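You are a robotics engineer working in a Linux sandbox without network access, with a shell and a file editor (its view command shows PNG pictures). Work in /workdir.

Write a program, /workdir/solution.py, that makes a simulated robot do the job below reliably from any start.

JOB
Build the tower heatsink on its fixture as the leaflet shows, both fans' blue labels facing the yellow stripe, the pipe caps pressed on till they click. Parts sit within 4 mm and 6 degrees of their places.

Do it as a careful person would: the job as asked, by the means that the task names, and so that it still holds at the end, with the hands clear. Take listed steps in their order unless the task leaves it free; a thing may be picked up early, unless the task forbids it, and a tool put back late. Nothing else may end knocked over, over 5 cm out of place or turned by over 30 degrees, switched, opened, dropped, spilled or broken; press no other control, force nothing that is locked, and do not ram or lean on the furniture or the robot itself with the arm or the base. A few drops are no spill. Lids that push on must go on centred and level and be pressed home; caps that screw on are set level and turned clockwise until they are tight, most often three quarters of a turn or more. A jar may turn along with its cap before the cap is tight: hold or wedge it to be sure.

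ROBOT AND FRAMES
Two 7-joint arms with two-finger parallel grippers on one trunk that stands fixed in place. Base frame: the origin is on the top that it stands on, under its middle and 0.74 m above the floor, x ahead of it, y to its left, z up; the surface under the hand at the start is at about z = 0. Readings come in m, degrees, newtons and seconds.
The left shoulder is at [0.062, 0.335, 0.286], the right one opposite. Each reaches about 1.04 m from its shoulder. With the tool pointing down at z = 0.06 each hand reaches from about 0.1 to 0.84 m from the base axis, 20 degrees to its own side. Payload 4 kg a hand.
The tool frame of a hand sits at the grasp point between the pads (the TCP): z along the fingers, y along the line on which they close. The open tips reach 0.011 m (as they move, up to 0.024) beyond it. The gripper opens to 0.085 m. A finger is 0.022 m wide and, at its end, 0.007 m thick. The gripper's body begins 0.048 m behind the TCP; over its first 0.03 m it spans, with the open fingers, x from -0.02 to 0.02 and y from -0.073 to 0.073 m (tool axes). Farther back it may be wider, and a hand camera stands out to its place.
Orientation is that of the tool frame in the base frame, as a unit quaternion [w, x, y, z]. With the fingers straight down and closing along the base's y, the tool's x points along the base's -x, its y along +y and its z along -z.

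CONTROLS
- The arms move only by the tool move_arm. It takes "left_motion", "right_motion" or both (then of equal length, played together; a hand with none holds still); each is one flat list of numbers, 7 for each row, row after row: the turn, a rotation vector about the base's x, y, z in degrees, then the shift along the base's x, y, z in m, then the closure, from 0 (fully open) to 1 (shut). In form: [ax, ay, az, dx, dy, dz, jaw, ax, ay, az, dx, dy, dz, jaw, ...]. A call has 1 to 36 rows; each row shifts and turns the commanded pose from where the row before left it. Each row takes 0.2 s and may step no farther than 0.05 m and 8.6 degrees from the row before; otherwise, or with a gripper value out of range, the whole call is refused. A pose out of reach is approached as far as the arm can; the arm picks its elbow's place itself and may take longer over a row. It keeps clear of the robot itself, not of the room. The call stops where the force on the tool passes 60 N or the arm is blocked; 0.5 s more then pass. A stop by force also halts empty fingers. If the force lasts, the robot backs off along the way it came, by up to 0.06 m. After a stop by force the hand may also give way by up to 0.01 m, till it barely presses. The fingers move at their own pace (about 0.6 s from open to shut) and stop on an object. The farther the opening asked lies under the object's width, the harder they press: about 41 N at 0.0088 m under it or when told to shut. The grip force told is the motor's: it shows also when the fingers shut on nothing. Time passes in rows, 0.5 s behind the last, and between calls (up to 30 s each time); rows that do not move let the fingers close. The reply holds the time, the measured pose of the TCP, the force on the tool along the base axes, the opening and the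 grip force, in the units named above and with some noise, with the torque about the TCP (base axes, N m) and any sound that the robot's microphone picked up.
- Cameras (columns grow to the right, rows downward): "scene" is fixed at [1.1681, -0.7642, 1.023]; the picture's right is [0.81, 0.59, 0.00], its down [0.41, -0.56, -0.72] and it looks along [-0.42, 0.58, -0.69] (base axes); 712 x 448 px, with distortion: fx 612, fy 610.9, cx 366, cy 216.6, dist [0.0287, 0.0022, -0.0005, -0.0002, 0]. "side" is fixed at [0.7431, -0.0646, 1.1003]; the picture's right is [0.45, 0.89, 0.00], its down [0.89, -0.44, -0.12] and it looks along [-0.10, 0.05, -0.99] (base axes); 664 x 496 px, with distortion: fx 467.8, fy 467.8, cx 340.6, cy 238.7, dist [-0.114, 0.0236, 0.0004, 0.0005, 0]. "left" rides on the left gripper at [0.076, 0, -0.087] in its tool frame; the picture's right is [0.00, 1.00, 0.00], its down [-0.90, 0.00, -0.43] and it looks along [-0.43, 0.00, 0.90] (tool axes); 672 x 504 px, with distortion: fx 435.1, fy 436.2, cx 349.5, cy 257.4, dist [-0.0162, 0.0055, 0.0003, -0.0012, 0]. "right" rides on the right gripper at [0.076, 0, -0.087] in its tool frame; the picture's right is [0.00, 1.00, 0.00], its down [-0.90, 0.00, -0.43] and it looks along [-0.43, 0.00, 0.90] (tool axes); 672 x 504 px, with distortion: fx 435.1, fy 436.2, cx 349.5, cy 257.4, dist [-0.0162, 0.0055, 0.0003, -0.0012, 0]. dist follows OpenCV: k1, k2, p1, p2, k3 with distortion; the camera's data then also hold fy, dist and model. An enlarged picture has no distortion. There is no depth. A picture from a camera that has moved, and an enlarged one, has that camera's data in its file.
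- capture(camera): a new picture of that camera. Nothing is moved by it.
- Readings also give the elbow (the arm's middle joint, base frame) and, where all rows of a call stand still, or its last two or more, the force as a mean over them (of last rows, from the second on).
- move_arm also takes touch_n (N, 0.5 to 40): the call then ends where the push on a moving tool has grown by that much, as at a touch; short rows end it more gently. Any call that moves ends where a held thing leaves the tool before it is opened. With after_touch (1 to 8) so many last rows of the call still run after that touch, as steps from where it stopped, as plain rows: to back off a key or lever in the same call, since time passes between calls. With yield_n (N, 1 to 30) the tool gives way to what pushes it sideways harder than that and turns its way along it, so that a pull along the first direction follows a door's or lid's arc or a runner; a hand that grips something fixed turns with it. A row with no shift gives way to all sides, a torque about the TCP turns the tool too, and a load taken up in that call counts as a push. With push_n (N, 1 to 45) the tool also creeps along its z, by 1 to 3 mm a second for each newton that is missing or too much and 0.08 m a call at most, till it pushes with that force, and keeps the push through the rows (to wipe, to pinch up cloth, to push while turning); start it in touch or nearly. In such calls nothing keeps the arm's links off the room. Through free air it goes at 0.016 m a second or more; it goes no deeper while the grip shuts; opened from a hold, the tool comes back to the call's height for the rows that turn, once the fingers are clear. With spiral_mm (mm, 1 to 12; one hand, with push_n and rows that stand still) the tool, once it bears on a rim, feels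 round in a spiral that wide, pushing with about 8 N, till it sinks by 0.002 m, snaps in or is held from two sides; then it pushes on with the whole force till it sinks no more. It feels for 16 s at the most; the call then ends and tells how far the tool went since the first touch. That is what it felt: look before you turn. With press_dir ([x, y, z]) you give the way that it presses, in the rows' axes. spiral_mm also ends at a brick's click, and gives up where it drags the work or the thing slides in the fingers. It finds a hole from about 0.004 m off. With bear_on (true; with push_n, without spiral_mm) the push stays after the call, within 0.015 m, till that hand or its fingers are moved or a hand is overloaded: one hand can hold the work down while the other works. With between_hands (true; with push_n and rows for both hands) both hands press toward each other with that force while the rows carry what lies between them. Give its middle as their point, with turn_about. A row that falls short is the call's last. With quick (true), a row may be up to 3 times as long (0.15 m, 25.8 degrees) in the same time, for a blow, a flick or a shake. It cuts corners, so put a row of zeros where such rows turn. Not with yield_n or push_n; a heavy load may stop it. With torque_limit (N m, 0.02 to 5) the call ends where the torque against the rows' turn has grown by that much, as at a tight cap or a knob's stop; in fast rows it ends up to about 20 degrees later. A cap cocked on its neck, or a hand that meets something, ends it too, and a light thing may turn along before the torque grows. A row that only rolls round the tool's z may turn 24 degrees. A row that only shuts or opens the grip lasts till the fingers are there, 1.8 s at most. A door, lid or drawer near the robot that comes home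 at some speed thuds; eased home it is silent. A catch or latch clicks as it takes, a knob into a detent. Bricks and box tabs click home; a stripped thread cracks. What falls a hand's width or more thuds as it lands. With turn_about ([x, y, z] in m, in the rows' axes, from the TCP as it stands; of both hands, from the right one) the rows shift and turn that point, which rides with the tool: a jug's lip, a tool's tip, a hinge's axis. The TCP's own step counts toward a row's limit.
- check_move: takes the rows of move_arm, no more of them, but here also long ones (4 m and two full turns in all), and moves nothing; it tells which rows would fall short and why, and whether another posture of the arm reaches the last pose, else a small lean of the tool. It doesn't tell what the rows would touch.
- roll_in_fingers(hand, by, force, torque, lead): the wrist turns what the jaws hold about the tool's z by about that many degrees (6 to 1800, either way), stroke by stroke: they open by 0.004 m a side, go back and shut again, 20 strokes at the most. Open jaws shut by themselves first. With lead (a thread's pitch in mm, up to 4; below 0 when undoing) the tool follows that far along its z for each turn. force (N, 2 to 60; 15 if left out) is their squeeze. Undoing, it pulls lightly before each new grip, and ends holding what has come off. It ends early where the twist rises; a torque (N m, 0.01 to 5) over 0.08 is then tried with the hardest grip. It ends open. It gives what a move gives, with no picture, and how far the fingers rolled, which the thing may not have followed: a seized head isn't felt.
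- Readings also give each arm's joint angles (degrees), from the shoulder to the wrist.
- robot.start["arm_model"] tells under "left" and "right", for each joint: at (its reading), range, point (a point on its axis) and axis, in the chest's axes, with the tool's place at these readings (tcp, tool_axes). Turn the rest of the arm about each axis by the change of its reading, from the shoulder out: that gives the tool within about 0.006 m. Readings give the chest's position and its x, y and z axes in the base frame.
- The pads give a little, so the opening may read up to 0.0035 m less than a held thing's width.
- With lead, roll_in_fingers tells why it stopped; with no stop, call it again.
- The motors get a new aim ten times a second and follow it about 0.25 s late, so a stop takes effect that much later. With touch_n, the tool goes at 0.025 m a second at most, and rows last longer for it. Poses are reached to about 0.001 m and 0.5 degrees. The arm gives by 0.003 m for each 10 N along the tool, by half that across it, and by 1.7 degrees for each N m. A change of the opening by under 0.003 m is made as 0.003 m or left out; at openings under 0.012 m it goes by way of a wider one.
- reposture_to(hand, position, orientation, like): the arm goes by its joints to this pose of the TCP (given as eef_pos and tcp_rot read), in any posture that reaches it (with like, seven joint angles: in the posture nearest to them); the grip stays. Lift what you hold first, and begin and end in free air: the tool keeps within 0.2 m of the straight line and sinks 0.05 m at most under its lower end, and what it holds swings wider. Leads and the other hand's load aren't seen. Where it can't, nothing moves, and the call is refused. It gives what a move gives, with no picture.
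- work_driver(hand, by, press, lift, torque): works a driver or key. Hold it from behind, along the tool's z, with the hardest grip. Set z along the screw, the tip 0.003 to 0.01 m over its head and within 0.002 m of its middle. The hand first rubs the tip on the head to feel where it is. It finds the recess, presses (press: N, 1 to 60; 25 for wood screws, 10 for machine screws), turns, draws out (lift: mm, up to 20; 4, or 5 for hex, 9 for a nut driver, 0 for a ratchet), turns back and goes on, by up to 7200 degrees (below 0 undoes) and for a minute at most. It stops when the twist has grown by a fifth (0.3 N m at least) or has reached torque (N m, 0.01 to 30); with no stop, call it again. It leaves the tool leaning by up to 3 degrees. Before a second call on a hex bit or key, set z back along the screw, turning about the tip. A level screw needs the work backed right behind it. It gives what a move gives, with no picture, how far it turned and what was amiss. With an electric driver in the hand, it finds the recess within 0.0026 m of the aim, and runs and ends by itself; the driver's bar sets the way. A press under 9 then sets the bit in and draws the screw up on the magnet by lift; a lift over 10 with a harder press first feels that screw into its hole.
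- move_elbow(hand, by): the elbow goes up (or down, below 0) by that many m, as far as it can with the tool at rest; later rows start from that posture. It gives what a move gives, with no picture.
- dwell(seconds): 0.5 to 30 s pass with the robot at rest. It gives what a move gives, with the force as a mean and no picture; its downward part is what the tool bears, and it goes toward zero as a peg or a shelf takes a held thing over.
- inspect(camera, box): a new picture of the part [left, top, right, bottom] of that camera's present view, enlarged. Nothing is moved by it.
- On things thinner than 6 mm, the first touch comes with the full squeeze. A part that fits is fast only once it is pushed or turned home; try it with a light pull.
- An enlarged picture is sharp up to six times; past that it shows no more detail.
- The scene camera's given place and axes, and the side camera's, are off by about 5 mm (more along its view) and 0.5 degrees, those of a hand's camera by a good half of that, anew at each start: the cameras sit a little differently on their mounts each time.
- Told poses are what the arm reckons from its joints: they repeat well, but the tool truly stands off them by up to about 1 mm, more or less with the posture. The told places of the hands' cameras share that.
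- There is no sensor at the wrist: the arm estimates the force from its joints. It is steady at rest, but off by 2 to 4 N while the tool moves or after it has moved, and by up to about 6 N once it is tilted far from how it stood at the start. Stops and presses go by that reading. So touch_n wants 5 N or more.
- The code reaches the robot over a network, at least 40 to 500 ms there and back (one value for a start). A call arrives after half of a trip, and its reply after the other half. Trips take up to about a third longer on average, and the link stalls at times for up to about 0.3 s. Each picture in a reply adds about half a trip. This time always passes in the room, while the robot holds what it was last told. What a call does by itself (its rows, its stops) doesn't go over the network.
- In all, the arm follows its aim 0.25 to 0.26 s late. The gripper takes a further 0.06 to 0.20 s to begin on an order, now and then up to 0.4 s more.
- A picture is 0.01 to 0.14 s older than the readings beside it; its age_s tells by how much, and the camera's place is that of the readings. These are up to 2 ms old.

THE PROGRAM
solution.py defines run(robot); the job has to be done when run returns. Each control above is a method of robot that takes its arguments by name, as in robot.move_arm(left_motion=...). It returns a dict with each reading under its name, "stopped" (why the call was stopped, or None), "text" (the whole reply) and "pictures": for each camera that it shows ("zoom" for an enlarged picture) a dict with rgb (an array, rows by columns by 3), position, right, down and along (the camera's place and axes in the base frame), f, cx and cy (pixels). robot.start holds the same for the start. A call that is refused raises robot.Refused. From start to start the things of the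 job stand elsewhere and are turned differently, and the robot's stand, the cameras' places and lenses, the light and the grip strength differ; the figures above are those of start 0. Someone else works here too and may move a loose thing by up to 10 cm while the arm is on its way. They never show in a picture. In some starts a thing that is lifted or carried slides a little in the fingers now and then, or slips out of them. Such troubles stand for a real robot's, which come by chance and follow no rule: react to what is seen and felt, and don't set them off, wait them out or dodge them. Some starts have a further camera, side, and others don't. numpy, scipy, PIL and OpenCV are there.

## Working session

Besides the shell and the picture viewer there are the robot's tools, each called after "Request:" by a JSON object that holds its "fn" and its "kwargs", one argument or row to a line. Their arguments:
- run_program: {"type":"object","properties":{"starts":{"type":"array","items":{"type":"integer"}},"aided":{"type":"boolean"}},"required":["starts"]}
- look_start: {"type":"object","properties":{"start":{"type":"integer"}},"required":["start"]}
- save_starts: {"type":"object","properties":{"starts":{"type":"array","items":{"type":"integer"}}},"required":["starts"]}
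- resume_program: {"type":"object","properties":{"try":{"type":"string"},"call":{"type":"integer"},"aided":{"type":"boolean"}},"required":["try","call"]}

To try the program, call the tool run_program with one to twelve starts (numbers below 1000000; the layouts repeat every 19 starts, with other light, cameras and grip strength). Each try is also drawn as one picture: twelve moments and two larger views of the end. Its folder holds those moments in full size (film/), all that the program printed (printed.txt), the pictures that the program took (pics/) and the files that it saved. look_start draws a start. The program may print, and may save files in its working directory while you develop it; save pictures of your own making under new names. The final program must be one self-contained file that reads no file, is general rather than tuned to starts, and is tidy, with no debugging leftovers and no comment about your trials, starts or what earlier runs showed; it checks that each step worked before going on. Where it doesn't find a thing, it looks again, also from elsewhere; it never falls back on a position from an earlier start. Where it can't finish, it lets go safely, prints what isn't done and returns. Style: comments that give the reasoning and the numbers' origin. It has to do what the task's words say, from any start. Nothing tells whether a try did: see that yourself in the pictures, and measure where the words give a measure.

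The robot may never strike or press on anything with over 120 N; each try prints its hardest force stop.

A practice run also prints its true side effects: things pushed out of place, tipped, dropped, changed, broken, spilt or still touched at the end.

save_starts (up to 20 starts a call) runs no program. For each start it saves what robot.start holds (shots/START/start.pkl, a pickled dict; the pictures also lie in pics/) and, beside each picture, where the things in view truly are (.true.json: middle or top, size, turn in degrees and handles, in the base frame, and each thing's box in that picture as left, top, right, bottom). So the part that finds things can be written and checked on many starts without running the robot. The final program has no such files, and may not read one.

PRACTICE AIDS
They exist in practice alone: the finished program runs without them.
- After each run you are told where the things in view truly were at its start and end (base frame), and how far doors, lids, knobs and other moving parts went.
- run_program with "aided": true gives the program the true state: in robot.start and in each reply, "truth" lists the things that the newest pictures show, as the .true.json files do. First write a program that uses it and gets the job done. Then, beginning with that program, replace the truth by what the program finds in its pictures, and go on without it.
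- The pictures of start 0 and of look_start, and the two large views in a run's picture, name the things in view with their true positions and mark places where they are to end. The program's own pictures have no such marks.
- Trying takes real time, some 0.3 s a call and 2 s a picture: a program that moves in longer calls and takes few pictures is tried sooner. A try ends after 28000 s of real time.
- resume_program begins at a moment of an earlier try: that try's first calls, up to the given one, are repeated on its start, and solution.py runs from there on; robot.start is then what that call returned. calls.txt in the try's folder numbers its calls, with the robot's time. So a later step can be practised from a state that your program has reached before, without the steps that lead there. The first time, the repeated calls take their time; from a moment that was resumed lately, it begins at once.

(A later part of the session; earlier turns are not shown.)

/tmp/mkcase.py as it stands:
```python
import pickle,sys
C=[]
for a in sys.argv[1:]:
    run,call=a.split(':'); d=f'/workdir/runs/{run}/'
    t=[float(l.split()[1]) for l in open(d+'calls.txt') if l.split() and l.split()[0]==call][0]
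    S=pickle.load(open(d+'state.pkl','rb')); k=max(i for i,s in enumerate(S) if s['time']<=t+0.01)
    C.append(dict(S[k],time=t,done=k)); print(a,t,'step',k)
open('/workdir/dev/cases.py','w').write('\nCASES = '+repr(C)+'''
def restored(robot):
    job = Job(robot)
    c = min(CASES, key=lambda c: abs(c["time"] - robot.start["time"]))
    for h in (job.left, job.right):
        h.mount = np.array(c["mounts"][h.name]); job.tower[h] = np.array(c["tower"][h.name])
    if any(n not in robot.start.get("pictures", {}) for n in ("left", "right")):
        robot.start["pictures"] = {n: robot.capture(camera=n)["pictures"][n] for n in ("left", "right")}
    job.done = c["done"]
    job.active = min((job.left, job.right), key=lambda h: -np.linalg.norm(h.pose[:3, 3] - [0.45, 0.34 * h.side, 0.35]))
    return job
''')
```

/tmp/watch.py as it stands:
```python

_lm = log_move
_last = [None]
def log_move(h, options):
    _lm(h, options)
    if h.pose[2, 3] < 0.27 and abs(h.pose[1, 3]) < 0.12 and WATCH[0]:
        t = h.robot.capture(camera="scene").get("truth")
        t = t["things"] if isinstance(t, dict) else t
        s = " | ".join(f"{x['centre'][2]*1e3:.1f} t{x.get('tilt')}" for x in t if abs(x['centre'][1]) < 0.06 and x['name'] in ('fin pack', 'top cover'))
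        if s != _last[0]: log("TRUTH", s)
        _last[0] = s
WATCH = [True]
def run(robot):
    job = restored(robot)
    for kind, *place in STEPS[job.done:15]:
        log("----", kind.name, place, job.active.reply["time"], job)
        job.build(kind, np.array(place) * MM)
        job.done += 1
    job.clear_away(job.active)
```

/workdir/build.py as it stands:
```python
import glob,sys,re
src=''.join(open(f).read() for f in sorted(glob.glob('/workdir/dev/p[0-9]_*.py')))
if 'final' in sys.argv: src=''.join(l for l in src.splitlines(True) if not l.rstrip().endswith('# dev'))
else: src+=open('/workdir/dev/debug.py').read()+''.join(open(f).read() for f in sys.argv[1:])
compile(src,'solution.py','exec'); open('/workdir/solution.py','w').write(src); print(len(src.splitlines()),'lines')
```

```bash
cd /workdir && grep -E -B1 "^(----|TRUTH|seat|press|on cap|entry)" runs/049*/log.txt | grep -v "^--$" | cut -c1-130
```

```text
---- fin pack [0, 0, 56] 701.6
      mv l 739.6 [550.6  42.6 209. ] d [ 0.3 -0.6 -0. ] F [1.9 0.1 0.9] w 43.9 q [ 24  34   7  82 -28  60  85]  
TRUTH 123.0 t4 | 95.0 t4 | 109.0 t4 | 189.0 t0 | 81.0 t4
      mv l 746.0 [550.4  42.6 188. ] d [ 0.1 -0.6 -0.8] F [0.7 0.5 0.4] w 43.9 q [ 24  36   8  83 -30  58  87] {'touch_n': 7} 
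TRUTH 123.0 t3 | 95.0 t3 | 109.0 t3 | 168.0 t0 | 81.0 t3
entry False 30.9 [0.7 0.5 0.4]
      mv l 749.1 [550.7  43.  160.3] d [ 0.4 -0.2 -0.6] F [1.  1.4 0.9] w 43.9 q [ 23  38   7  86 -30  54  89] {'touch_n': 7} 
TRUTH 123.0 t3 | 95.0 t3 | 109.0 t3 | 140.0 t0 | 81.0 t3
      mv l 752.8 [551.   42.9 157.3] d [ 0.7 -0.3  5.7] F [1.2 1.5 1.4] w 43.9 q [ 23  38   6  86 -31  53  90] {'touch_n': 6} ["st
TRUTH 123.0 t2 | 95.0 t3 | 109.0 t2 | 138.0 t1 | 81.0 t3
seat True 0.6 [1.2 1.5 1.4] [ 0.7 -0.3  0.6 -0.  -0.5 -0.1]
      mv l 754.8 [551.1  42.9 157.4] d [0.1 0.  0.1] F [1.3 1.3 0.5] w 54.0 q [ 23  38   6  86 -31  54  89]  
TRUTH 123.0 t3 | 95.0 t3 | 109.0 t3 | 137.0 t3 | 81.0 t4
      mv l 759.2 [550.7  43.5 244.2] d [-0.4  0.6 -0.8] F [ 0.8 -0.2 -1.7] w 85.2 q [ 23  33   7  77 -27  66  82]  
seated fin pack [-1.4 -0.2 -0.4 -0.  -0.1 -0. ] q 0.87/1.00 #5
---- fan [-35, 0, 0] 759.2
      mv l 803.4 [515.6  -2.1 145.2] d [ 0.2 -1.  -0.1] F [1.4 0.7 1.8] w 80.0 q [ 51  44  30  76 -24  66 -19]  
TRUTH 123.0 t3 | 95.0 t3 | 109.0 t3 | 137.0 t3 | 81.0 t3
      mv l 807.3 [515.4  -0.8 137.7] d [0.  0.3 0.4] F [1.4 0.1 0.9] w 80.0 q [ 51  45  30  76 -24  65 -19] {'touch_n': 7} 
entry False 8.4 [1.4 0.1 0.9]
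      mv l 812.4 [515.2  -1.4 128.5] d [-0.2 -0.3  5.5] F [1.6 0.5 2.3] w 80.0 q [ 51  46  30  76 -24  64 -19] {'touch_n': 6} ["st
seat True -0.8 [1.6 0.5 2.3] [-0.4 -0.3 -0.8 -0.1  0.3  0.3]
      mv l 818.7 [515.5  -1.2 244.9] d [ 0.3  0.2 -0.1] F [ 0.2  0.4 -0.5] w 85.2 q [ 51  39  31  65 -20  81 -23]  
seated fan [-1.1 -0.6 -0.6  0.  -0.   0. ] q 0.75/1.00 #10
---- fan [35, 0, 0] 818.7
      mv l 857.8 [585.1  -0.7 137.7] d [ 0.1  0.5 -0.8] F [0.5 0.2 0.3] w 80.0 q [ 44  52  29  61 -24  72 -18] {'touch_n': 7} 
entry False 7.2 [0.5 0.2 0.3]
      mv l 863.5 [585.1  -1.2 129.6] d [ 0.1 -0.   4.5] F [0.4 1.  1.3] w 80.0 q [ 44  52  29  61 -24  71 -18] {'touch_n': 6} ["st
seat True -0.9 [0.4 1.  1.3] [ 0.3  0.1 -0.9 -0.3  0.1 -0.3]
      mv l 865.6 [585.1  -1.2 129.5] d [ 0.   0.  -0.1] F [ 1.3  0.8 -0.3] w 85.2 q [ 44  52  29  62 -25  71 -18]  
TRUTH 123.0 t3 | 95.0 t3 | 109.0 t3 | 137.0 t3 | 81.0 t4
      mv l 869.7 [585.1  -0.7 244.8] d [ 0.   0.5 -0.2] F [ 2.3  0.8 -0.9] w 85.2 q [ 43  47  29  50 -22  86 -22]  
seated fan [ 0.8 -0.1 -0.8 -0.1 -0.1  0.1] q 0.86/0.93 #14
---- top cover [0, 0, 0] 869.7
      mv r 909.2 [551.2  -0.2 217.7] d [-0.5  0.3  0.3] F [-0.2  0.  -2.1] w 36.0 q [ 28  43 -14  60   9  78  50]  
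TRUTH 123.0 t3 | 95.0 t3 | 109.0 t3 | 137.0 t3 | 81.0 t4 | 192.0 t0
      mv r 911.3 [551.2  -0.2 217.3] d [-0.2  0.3  0.2] F [-0.3  0.1 -2.1] w 36.0 q [ 28  43 -14  60   9  78  50]  
TRUTH 123.0 t3 | 95.0 t3 | 109.0 t3 | 137.0 t3 | 81.0 t4 | 191.0 t0
      mv r 915.8 [551.   -0.4 196.3] d [-0.4  0.1 -0.8] F [ 0.1 -0.2 -1.4] w 36.0 q [ 28  44 -13  62  10  74  50] {'touch_n': 7} 
TRUTH 123.0 t3 | 95.0 t3 | 109.0 t3 | 137.0 t3 | 81.0 t4 | 170.0 t0
entry False 23.2 [ 0.1 -0.2 -1.4]
      mv r 918.3 [551.    0.1 176.1] d [-0.4  0.6 -0.7] F [ 0.  -1.4 -2.9] w 36.0 q [ 27  45 -13  64  10  71  50] {'touch_n': 7} 
TRUTH 123.0 t3 | 95.0 t3 | 109.0 t3 | 137.0 t3 | 81.0 t3 | 150.0 t0
      mv r 921.5 [551.8  -0.3 174.1] d [0.4 0.2 6.3] F [-0.6 -1.  -0.7] w 36.0 q [ 27  45 -13  65  10  71  50] {'touch_n': 6} ["st
TRUTH 123.0 t3 | 95.0 t3 | 109.0 t3 | 137.0 t3 | 81.0 t3 | 148.0 t0
seat True 1.0 [-0.6 -1.  -0.7] [ 0.5  0.2  1.  -0.  -0.4 -0.2]
      mv r 923.6 [551.9  -0.4 174. ] d [ 0.1 -0.1 -0.1] F [-0.1 -0.8 -1.1] w 52.0 q [ 27  45 -14  65  10  71  50]  
TRUTH 123.0 t3 | 95.0 t3 | 109.0 t3 | 137.0 t3 | 81.0 t3 | 147.0 t3
      mv r 927.7 [551.6  -0.6 244.8] d [-0.3 -0.2 -0.2] F [-0.1 -1.1 -0.1] w 85.2 q [ 27  43 -14  56   9  82  51]  
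seated top cover [-0.5  0.  -0.4 -0.1 -0.1 -0.1] q 0.94/1.00 #19
```

```bash
cd /workdir && t=459.6; c=$(awk -v t=$t '$2==t{print $1}' runs/047_start126/calls.txt | head -1); echo $t $c; sed -i 's/STEPS\[job.done:15\]/STEPS[job.done:11]/' /tmp/watch.py; sed -i "s/t{x.get('tilt')}/t{x.get('tilt')} {x['centre'][:2]} {x['foot_top_z']}/; s/'fin pack', 'top cover'/'fin pack', 'fan cradle'/" /tmp/watch.py; python3 /tmp/mkcase.py 047_start126:$c && python3 build.py dev/cases.py /tmp/watch.py
```

```text
459.6 189
047_start126:189 459.6 step 7
1544 lines
```

Request:
{"fn": "resume_program", "kwargs": {
  "try": "047_start126",
  "call": 189,
  "aided": true
}}

```text
start 126: the program ran to its end; ended at 720 s after 144 calls; force stops 0; side effects: none; picture: runs/050_start126/film.png
truly, at the start (base frame, m): base block middle [0.635, -0.195, 0.018], turned 90.0 degrees; spring bracket middle [0.56, -0.195, 0.021], turned 90.0 degrees; fan cradle middle [0.445, -0.19, 0.021], turned 90.0 degrees; tower fan middle [0.62, 0.35, 0.046], turned 90.0 degrees; tower fan middle [0.535, 0.35, 0.046], turned 90.0 degrees; fin pack middle [0.631, 0.19, 0.013], turned 90.0 degrees; fin pack middle [0.557, 0.19, 0.013], turned 90.0 degrees; fin pack middle [0.483, 0.19, 0.013], turned 90.0 degrees; fin pack middle [0.409, 0.19, 0.013], turned 90.0 degrees; fin pack middle [0.435, 0.35, 0.013], turned 90.0 degrees; top cover middle [0.46, -0.35, 0.015], turned 90.0 degrees; short heat pipe middle [0.57, -0.41, 0.082], turned 90.0 degrees; short heat pipe middle [0.57, -0.37, 0.082], turned 90.0 degrees; short heat pipe middle [0.57, -0.33, 0.082], turned 90.0 degrees; short heat pipe middle [0.57, -0.29, 0.082], turned 90.0 degrees; pipe cap middle [0.635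, -0.41, 0.017], turned 90.0 degrees
truly, at the end (base frame, m): base block middle [0.55, -0.001, 0.03], turned 90.0 degrees; spring bracket middle [0.551, -0.001, 0.049], turned 90.0 degrees; fan cradle middle [0.55, -0.001, 0.06], turned 90.0 degrees; tower fan middle [0.62, 0.35, 0.046], turned 90.0 degrees; tower fan middle [0.535, 0.35, 0.046], turned 90.0 degrees; fin pack middle [0.549, -0.001, 0.095], turned 90.0 degrees; fin pack middle [0.549, -0.001, 0.109], turned 90.0 degrees; fin pack middle [0.549, -0.001, 0.123], turned 90.0 degrees; fin pack middle [0.427, 0.249, 0.013], turned 91.0 degrees; fin pack middle [0.55, -0.001, 0.081], turned 90.0 degrees; top cover middle [0.46, -0.35, 0.015], turned 90.0 degrees; short heat pipe middle [0.549, -0.034, 0.098], turned 90.0 degrees; short heat pipe middle [0.549, -0.012, 0.098], turned 90.0 degrees; short heat pipe middle [0.549, 0.032, 0.098], turned 90.0 degrees; short heat pipe middle [0.549, 0.01, 0.098], turned 90.0 degrees; pipe cap middle [0.635, -0.41, 0.017], turned 90.0 degrees
```

```bash
cd /workdir && grep -E -B1 "^(----|TRUTH|seat|press|on cap|entry)" runs/050*/log.txt | grep -v "^--$" | cut -c1-230 | head -90
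```

```text
---- fin pack [0, 0, 0] 459.6
      mv l 500.6 [549.8  42.5 208.4] d [-0.6 -0.6 -0.4] F [ 1.4  0.  -0.8] w 43.9 q [ 10  35 -15  81 -14  57  75]  
TRUTH 60.0 t0 [0.55, 0.0] [0.045, 0.075] | 189.0 t0 [0.55, -0.001] [0.182, 0.196]
      mv l 507.1 [550.   42.4 188.3] d [-0.4 -0.6 -0.5] F [1.  0.9 0. ] w 43.9 q [ 10  37 -15  83 -14  54  76] {'touch_n': 7} 
TRUTH 60.0 t0 [0.55, 0.0] [0.045, 0.075] | 168.0 t0 [0.55, -0.001] [0.161, 0.176]
entry False 87.4 [1.  0.9 0. ]
      mv l 513.9 [549.6  42.9 103.8] d [-0.8 -0.1 -0.6] F [1.2 0.6 0.9] w 43.9 q [ 10  44 -15  88 -16  42  81] {'touch_n': 7} 
TRUTH 60.0 t0 [0.55, 0.0] [0.045, 0.075] | 84.0 t0 [0.55, -0.001] [0.077, 0.091]
      mv l 517.4 [550.5  42.8 101.7] d [ 0.1 -0.2  6.2] F [1.1 0.9 1.7] w 43.9 q [ 10  44 -15  89 -16  42  81] {'touch_n': 6} ["stopped in row 12 (left hand): the force on the tool changed by as much as was asked; the commanded po
TRUTH 60.0 t0 [0.55, 0.0] [0.045, 0.075] | 82.0 t0 [0.55, -0.001] [0.075, 0.089]
seat True 0.9 [1.1 0.9 1.7] [ 0.2 -0.2  0.9 -0.  -0.   0.1]
      mv l 519.5 [550.4  42.8 101.7] d [-0.1  0.   0. ] F [0.9 1.2 0.9] w 54.0 q [ 10  44 -15  89 -16  42  81]  
TRUTH 60.0 t0 [0.55, 0.0] [0.045, 0.075] | 81.0 t3 [0.55, -0.001] [0.073, 0.089]
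      mv l 524.2 [549.4  42.5 244.8] d [-1.  -0.3 -0.2] F [ 1.   1.4 -1.7] w 85.2 q [ 10  33 -15  78 -14  62  74]  
seated fin pack [-0.4 -0.1 -0.4  0.1 -0.1  0.1] q 0.91/1.00 #5
---- fin pack [0, 0, 14] 524.2
      mv l 591.7 [550.3  41.6 210.1] d [-0.  -0.6  0.3] F [1.3 0.7 0.2] w 43.9 q [ 12  35 -12  81 -16  57  77]  
TRUTH 60.0 t0 [0.55, 0.0] [0.045, 0.075] | 189.0 t0 [0.55, -0.001] [0.182, 0.196] | 81.0 t3 [0.55, -0.001] [0.073, 0.089]
      mv l 595.2 [550.3  43.3 209.9] d [-0.   0.8 -0.2] F [ 1.5 -0.2 -0.1] w 43.9 q [ 12  35 -12  81 -16  57  77]  
TRUTH 60.0 t0 [0.55, 0.0] [0.045, 0.075] | 189.0 t0 [0.55, 0.0] [0.182, 0.196] | 81.0 t3 [0.55, -0.001] [0.073, 0.089]
      mv l 596.7 [550.   41.6 209.9] d [-0.3 -0.9 -0.2] F [ 1.8  0.  -1. ] w 43.9 q [ 12  35 -12  81 -16  57  77]  
TRUTH 60.0 t0 [0.55, 0.0] [0.045, 0.075] | 189.0 t0 [0.55, -0.001] [0.182, 0.196] | 81.0 t3 [0.55, -0.001] [0.073, 0.089]
      mv l 598.1 [550.4  43.1 210.7] d [0.1 0.6 0.6] F [ 1.4 -0.3 -1.3] w 43.9 q [ 12  35 -12  81 -16  57  77]  
TRUTH 60.0 t0 [0.55, 0.0] [0.045, 0.075] | 190.0 t0 [0.55, 0.0] [0.183, 0.197] | 81.0 t3 [0.55, -0.001] [0.073, 0.089]
      mv l 602.6 [550.3  42.9 190.2] d [-0.   0.4  0.1] F [ 1.6  0.8 -0.1] w 43.9 q [ 12  36 -12  83 -17  54  78] {'touch_n': 7} 
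TRUTH 60.0 t0 [0.55, 0.0] [0.045, 0.075] | 169.0 t0 [0.55, 0.0] [0.162, 0.176] | 81.0 t3 [0.55, -0.001] [0.073, 0.089]
entry False 74.0 [ 1.6  0.8 -0.1]
      mv l 608.5 [549.9  42.6 117.7] d [-0.4  0.1 -1.5] F [1.8 0.3 0.4] w 43.9 q [ 11  42 -13  88 -17  44  81] {'touch_n': 7} 
TRUTH 60.0 t0 [0.55, 0.0] [0.045, 0.075] | 97.0 t0 [0.55, 0.0] [0.09, 0.104] | 81.0 t3 [0.55, -0.001] [0.073, 0.089]
      mv l 611.3 [551.2  42.6 116.7] d [0.9 0.1 5. ] F [1.1 1.8 3.3] w 43.9 q [ 11  42 -13  88 -17  44  81] {'touch_n': 6} ["stopped in row 9 (left hand): the force on the tool changed by as much as was asked; the commanded pose n
TRUTH 60.0 t1 [0.55, 0.0] [0.044, 0.076] | 96.0 t0 [0.551, 0.0] [0.089, 0.103] | 81.0 t2 [0.551, -0.001] [0.073, 0.089]
seat True 0.6 [1.1 1.8 3.3] [ 0.7  0.1  0.6 -0.  -0.  -0.2]
      mv l 613.4 [550.1  42.3 116.3] d [-1.1 -0.3 -0.4] F [1.5 1.4 1.4] w 54.0 q [ 11  42 -13  88 -17  44  81]  
TRUTH 60.0 t0 [0.55, 0.0] [0.045, 0.075] | 95.0 t3 [0.55, 0.0] [0.087, 0.103] | 81.0 t3 [0.55, -0.001] [0.073, 0.089]
      mv l 618.0 [549.2  42.8 244.5] d [-0.9  0.5 -0.5] F [ 1.5  0.4 -0.6] w 85.2 q [ 12  33 -13  78 -15  62  74]  
seated fin pack [-0.7  0.2 -0.5  0.  -0.1  0.3] q 0.97/1.00 #14
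---- fin pack [0, 0, 28] 618.0
      mv l 644.0 [550.3  43.  208.7] d [-0.1 -0.5  0.1] F [ 1.3  1.5 -0.3] w 43.9 q [ 11  35 -13  82 -15  56  76]  
TRUTH 60.0 t0 [0.55, 0.0] [0.045, 0.075] | 95.0 t3 [0.55, 0.0] [0.087, 0.103] | 189.0 t0 [0.55, -0.001] [0.181, 0.196] | 81.0 t3 [0.55, -0.001] [0.073, 0.089]
      mv l 646.0 [550.   43.8 209. ] d [-0.2 -0.1  0.2] F [ 1.7  1.6 -1.1] w 43.9 q [ 11  35 -13  82 -16  56  75]  
TRUTH 60.0 t0 [0.55, 0.0] [0.045, 0.075] | 95.0 t3 [0.55, 0.0] [0.087, 0.103] | 189.0 t0 [0.55, 0.0] [0.182, 0.196] | 81.0 t3 [0.55, -0.001] [0.073, 0.089]
      mv l 650.4 [550.5  44.1 188.3] d [ 0.3  0.2 -0.5] F [1.  1.8 0.8] w 43.9 q [ 11  36 -13  84 -16  53  76] {'touch_n': 7} 
TRUTH 60.0 t0 [0.55, 0.0] [0.045, 0.075] | 95.0 t3 [0.55, 0.0] [0.087, 0.103] | 168.0 t0 [0.55, 0.0] [0.161, 0.175] | 81.0 t3 [0.55, -0.001] [0.073, 0.089]
entry False 59.3 [1.  1.8 0.8]
      mv l 655.3 [549.9  44.1 131.1] d [-0.3  0.2 -1.4] F [0.8 1.5 1. ] w 43.9 q [ 10  41 -14  88 -16  45  79] {'touch_n': 7} 
TRUTH 60.0 t0 [0.55, 0.0] [0.045, 0.075] | 95.0 t3 [0.55, 0.0] [0.087, 0.103] | 111.0 t0 [0.55, 0.0] [0.104, 0.119] | 81.0 t3 [0.55, -0.001] [0.073, 0.089]
      mv l 658.7 [550.5  43.7 129.7] d [ 0.3 -0.2  5.3] F [2.3 1.3 1.4] w 43.9 q [ 10  41 -15  88 -16  45  79] {'touch_n': 6} ["stopped in row 12 (left hand): the force on the tool changed by as much as was asked; the commanded po
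TRUTH 60.0 t1 [0.55, -0.001] [0.045, 0.076] | 95.0 t3 [0.55, -0.001] [0.087, 0.103] | 110.0 t0 [0.551, -0.001] [0.103, 0.117] | 81.0 t3 [0.55, -0.001] [0.073, 0.089]
seat True 0.9 [2.3 1.3 1.4] [ 0.5 -0.2  0.9 -0.1 -0.1  0.2]
      mv l 660.8 [550.6  43.8 128.8] d [ 0.1  0.1 -0.9] F [3.  1.2 0.7] w 54.0 q [ 10  41 -15  88 -16  45  79]  
TRUTH 60.0 t0 [0.55, -0.001] [0.045, 0.075] | 95.0 t3 [0.55, -0.001] [0.086, 0.103] | 109.0 t3 [0.549, 0.0] [0.101, 0.117] | 81.0 t3 [0.55, -0.001] [0.072, 0.089]
      mv l 665.3 [550.3  43.8 244.8] d [-0.3  0.  -0.2] F [ 1.1  0.7 -0.9] w 84.8 q [ 10  33 -14  79 -14  61  73]  
seated fin pack [-1.  -0.1 -0.2  0.  -0.1  0. ] q 0.94/1.00 #18
---- fin pack [0, 0, 42] 665.3
      mv l 692.4 [549.6  43.1 211.9] d [-0.5 -0.2 -0.3] F [2.3 0.8 0.1] w 43.9 q [ 10  35 -16  81 -13  57  74]  
TRUTH 60.0 t0 [0.55, -0.001] [0.045, 0.075] | 95.0 t3 [0.55, -0.001] [0.086, 0.103] | 109.0 t3 [0.549, 0.0] [0.101, 0.117] | 188.0 t0 [0.55, -0.001] [0.181, 0.195] | 81.0 t3 [0.55, -0.001] [0.072, 0.089]
      mv l 694.4 [549.7  42.9 212.9] d [-0.7 -1.  -0.4] F [ 1.7  1.3 -0.1] w 43.9 q [ 10  35 -16  81 -13  57  74]  
TRUTH 60.0 t0 [0.55, -0.001] [0.045, 0.075] | 95.0 t3 [0.55, -0.001] [0.086, 0.103] | 109.0 t3 [0.549, 0.0] [0.101, 0.117] | 189.0 t0 [0.55, -0.001] [0.182, 0.196] | 81.0 t3 [0.55, -0.001] [0.072, 0.089]
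      mv l 695.9 [550.4  43.8 213.5] d [-0.  -0.1  0.2] F [ 0.8  0.3 -0.5] w 43.9 q [ 10  35 -16  81 -13  57  74]  
TRUTH 60.0 t0 [0.55, -0.001] [0.045, 0.075] | 95.0 t3 [0.55, -0.001] [0.086, 0.103] | 109.0 t3 [0.549, 0.0] [0.101, 0.117] | 189.0 t0 [0.551, -0.001] [0.182, 0.197] | 81.0 t3 [0.55, -0.001] [0.072, 0.089]
      mv l 700.4 [550.   44.1 192.9] d [-0.4  0.2 -0.4] F [1.8 0.  1.4] w 43.9 q [ 10  36 -16  83 -13  54  75] {'touch_n': 7} 
TRUTH 60.0 t1 [0.55, -0.001] [0.045, 0.076] | 95.0 t3 [0.55, -0.001] [0.087, 0.103] | 109.0 t3 [0.55, 0.0] [0.101, 0.117] | 169.0 t0 [0.55, 0.0] [0.161, 0.176] | 81.0 t3 [0.55, -0.001] [0.072, 0.089]
entry False 45.5 [1.8 0.  1.4]
      mv l 704.4 [550.   43.8 150.7] d [-0.4 -0.1 -0.1] F [1.6 0.6 1.1] w 43.9 q [ 10  39 -15  86 -14  49  77] {'touch_n': 7} 
TRUTH 60.0 t0 [0.55, -0.001] [0.045, 0.075] | 95.0 t3 [0.55, -0.001] [0.087, 0.103] | 109.0 t3 [0.55, 0.0] [0.101, 0.117] | 127.0 t0 [0.55, -0.001] [0.119, 0.134] | 81.0 t3 [0.55, -0.001] [0.073, 0.089]
      mv l 708.5 [550.9  43.8 148.1] d [ 0.5 -0.1  6.7] F [1.1 0.4 1.5] w 43.9 q [ 10  40 -15  86 -14  48  78] {'touch_n': 6} ["stopped in row 15 (left hand): the force on the tool changed by as much as was asked; the commanded po
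TRUTH 60.0 t1 [0.551, -0.001] [0.044, 0.076] | 95.0 t2 [0.551, -0.001] [0.087, 0.103] | 109.0 t2 [0.551, -0.001] [0.101, 0.117] | 124.0 t1 [0.551, -0.001] [0.117, 0.131] | 81.0 t3 [0.551, -0.001] [0.073, 0.089]
seat True 0.9 [1.1 0.4 1.5] [ 0.8 -0.1  0.9 -0.1 -0.5  0.2]
      mv l 710.6 [551.4  43.8 147.2] d [ 0.5  0.  -0.9] F [2.3 0.  0.9] w 53.6 q [ 10  40 -15  86 -14  48  78]  
TRUTH 60.0 t0 [0.55, -0.001] [0.045, 0.075] | 95.0 t4 [0.549, -0.001] [0.086, 0.103] | 109.0 t4 [0.549, -0.001] [0.1, 0.117] | 123.0 t4 [0.549, -0.001] [0.115, 0.131] | 81.0 t4 [0.55, -0.001] [0.072, 0.089]
      mv l 715.4 [551.2  43.8 244.7] d [-0.2  0.  -0.3] F [ 1.7  1.3 -0.2] w 85.2 q [ 10  34 -15  78 -13  62  72]  
seated fin pack [-1.5 -0.1 -0.5 -0.  -0.1  0.1] q 0.88/0.82 #22
```

```bash
cd /workdir; ls; wc -l dev/*.py; cat build.py; cat /tmp/ed.py; cat /tmp/watch.py; cat /tmp/mkcase.py
```

```text
build.py
dev
geo.py
lib0.py
mont.py
old
pics
runs
shots
solution.py
start0
   12 dev/cases.py
   65 dev/core0.py
   29 dev/debug.py
   35 dev/drops.py
   35 dev/flip.py
   99 dev/gather1.py
   18 dev/gather2.py
   35 dev/inject.py
  111 dev/p1_geometry.py
  332 dev/p2_vision.py
   62 dev/p3_fixture.py
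  295 dev/p4_parts.py
  195 dev/p5_hand.py
  489 dev/p6_job.py
 1812 total
import glob,sys,re
src=''.join(open(f).read() for f in sorted(glob.glob('/workdir/dev/p[0-9]_*.py')))
if 'final' in sys.argv: src=''.join(l for l in src.splitlines(True) if not l.rstrip().endswith('# dev'))
else: src+=open('/workdir/dev/debug.py').read()+''.join(open(f).read() for f in sys.argv[1:])
compile(src,'solution.py','exec'); open('/workdir/solution.py','w').write(src); print(len(src.splitlines()),'lines')
def sub(f,a,b):
    s=open(f).read(); assert s.count(a)==1,(f,a,s.count(a)); open(f,'w').write(s.replace(a,b))
def between(f,a,b,new):
    s=open(f).read(); i=s.index(a); j=s.index(b,i); open(f,'w').write(s[:i]+new+s[j:])
J='/workdir/dev/p6_job.py'; H='/workdir/dev/p5_hand.py'; P='/workdir/dev/p4_parts.py'; G='/workdir/dev/p1_geometry.py'; W='/workdir/dev/p2_vision.py'

_lm = log_move
_last = [None]
def log_move(h, options):
    _lm(h, options)
    if h.pose[2, 3] < 0.27 and abs(h.pose[1, 3]) < 0.12 and WATCH[0]:
        t = h.robot.capture(camera="scene").get("truth")
        t = t["things"] if isinstance(t, dict) else t
        s = " | ".join(f"{x['centre'][2]*1e3:.1f} t{x.get('tilt')} {x['centre'][:2]} {x['foot_top_z']}" for x in t if abs(x['centre'][1]) < 0.06 and x['name'] in ('fin pack', 'fan cradle'))
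        if s != _last[0]: log("TRUTH", s)
        _last[0] = s
WATCH = [True]
def run(robot):
    job = restored(robot)
    for kind, *place in STEPS[job.done:11]:
        log("----", kind.name, place, job.active.reply["time"], job)
        job.build(kind, np.array(place) * MM)
        job.done += 1
    job.clear_away(job.active)
import pickle,sys
C=[]
for a in sys.argv[1:]:
    run,call=a.split(':'); d=f'/workdir/runs/{run}/'
    t=[float(l.split()[1]) for l in open(d+'calls.txt') if l.split() and l.split()[0]==call][0]
    S=pickle.load(open(d+'state.pkl','rb')); k=max(i for i,s in enumerate(S) if s['time']<=t+0.01)
    C.append(dict(S[k],time=t,done=k)); print(a,t,'step',k)
open('/workdir/dev/cases.py','w').write('\nCASES = '+repr(C)+'''
def restored(robot):
    job = Job(robot)
    c = min(CASES, key=lambda c: abs(c["time"] - robot.start["time"]))
    for h in (job.left, job.right):
        h.mount = np.array(c["mounts"][h.name]); job.tower[h] = np.array(c["tower"][h.name])
    if any(n not in robot.start.get("pictures", {}) for n in ("left", "right")):
        robot.start["pictures"] = {n: robot.capture(camera=n)["pictures"][n] for n in ("left", "right")}
    job.done = c["done"]
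    job.active = min((job.left, job.right), key=lambda h: -np.linalg.norm(h.pose[:3, 3] - [0.45, 0.34 * h.side, 0.35]))
    return job
''')
```

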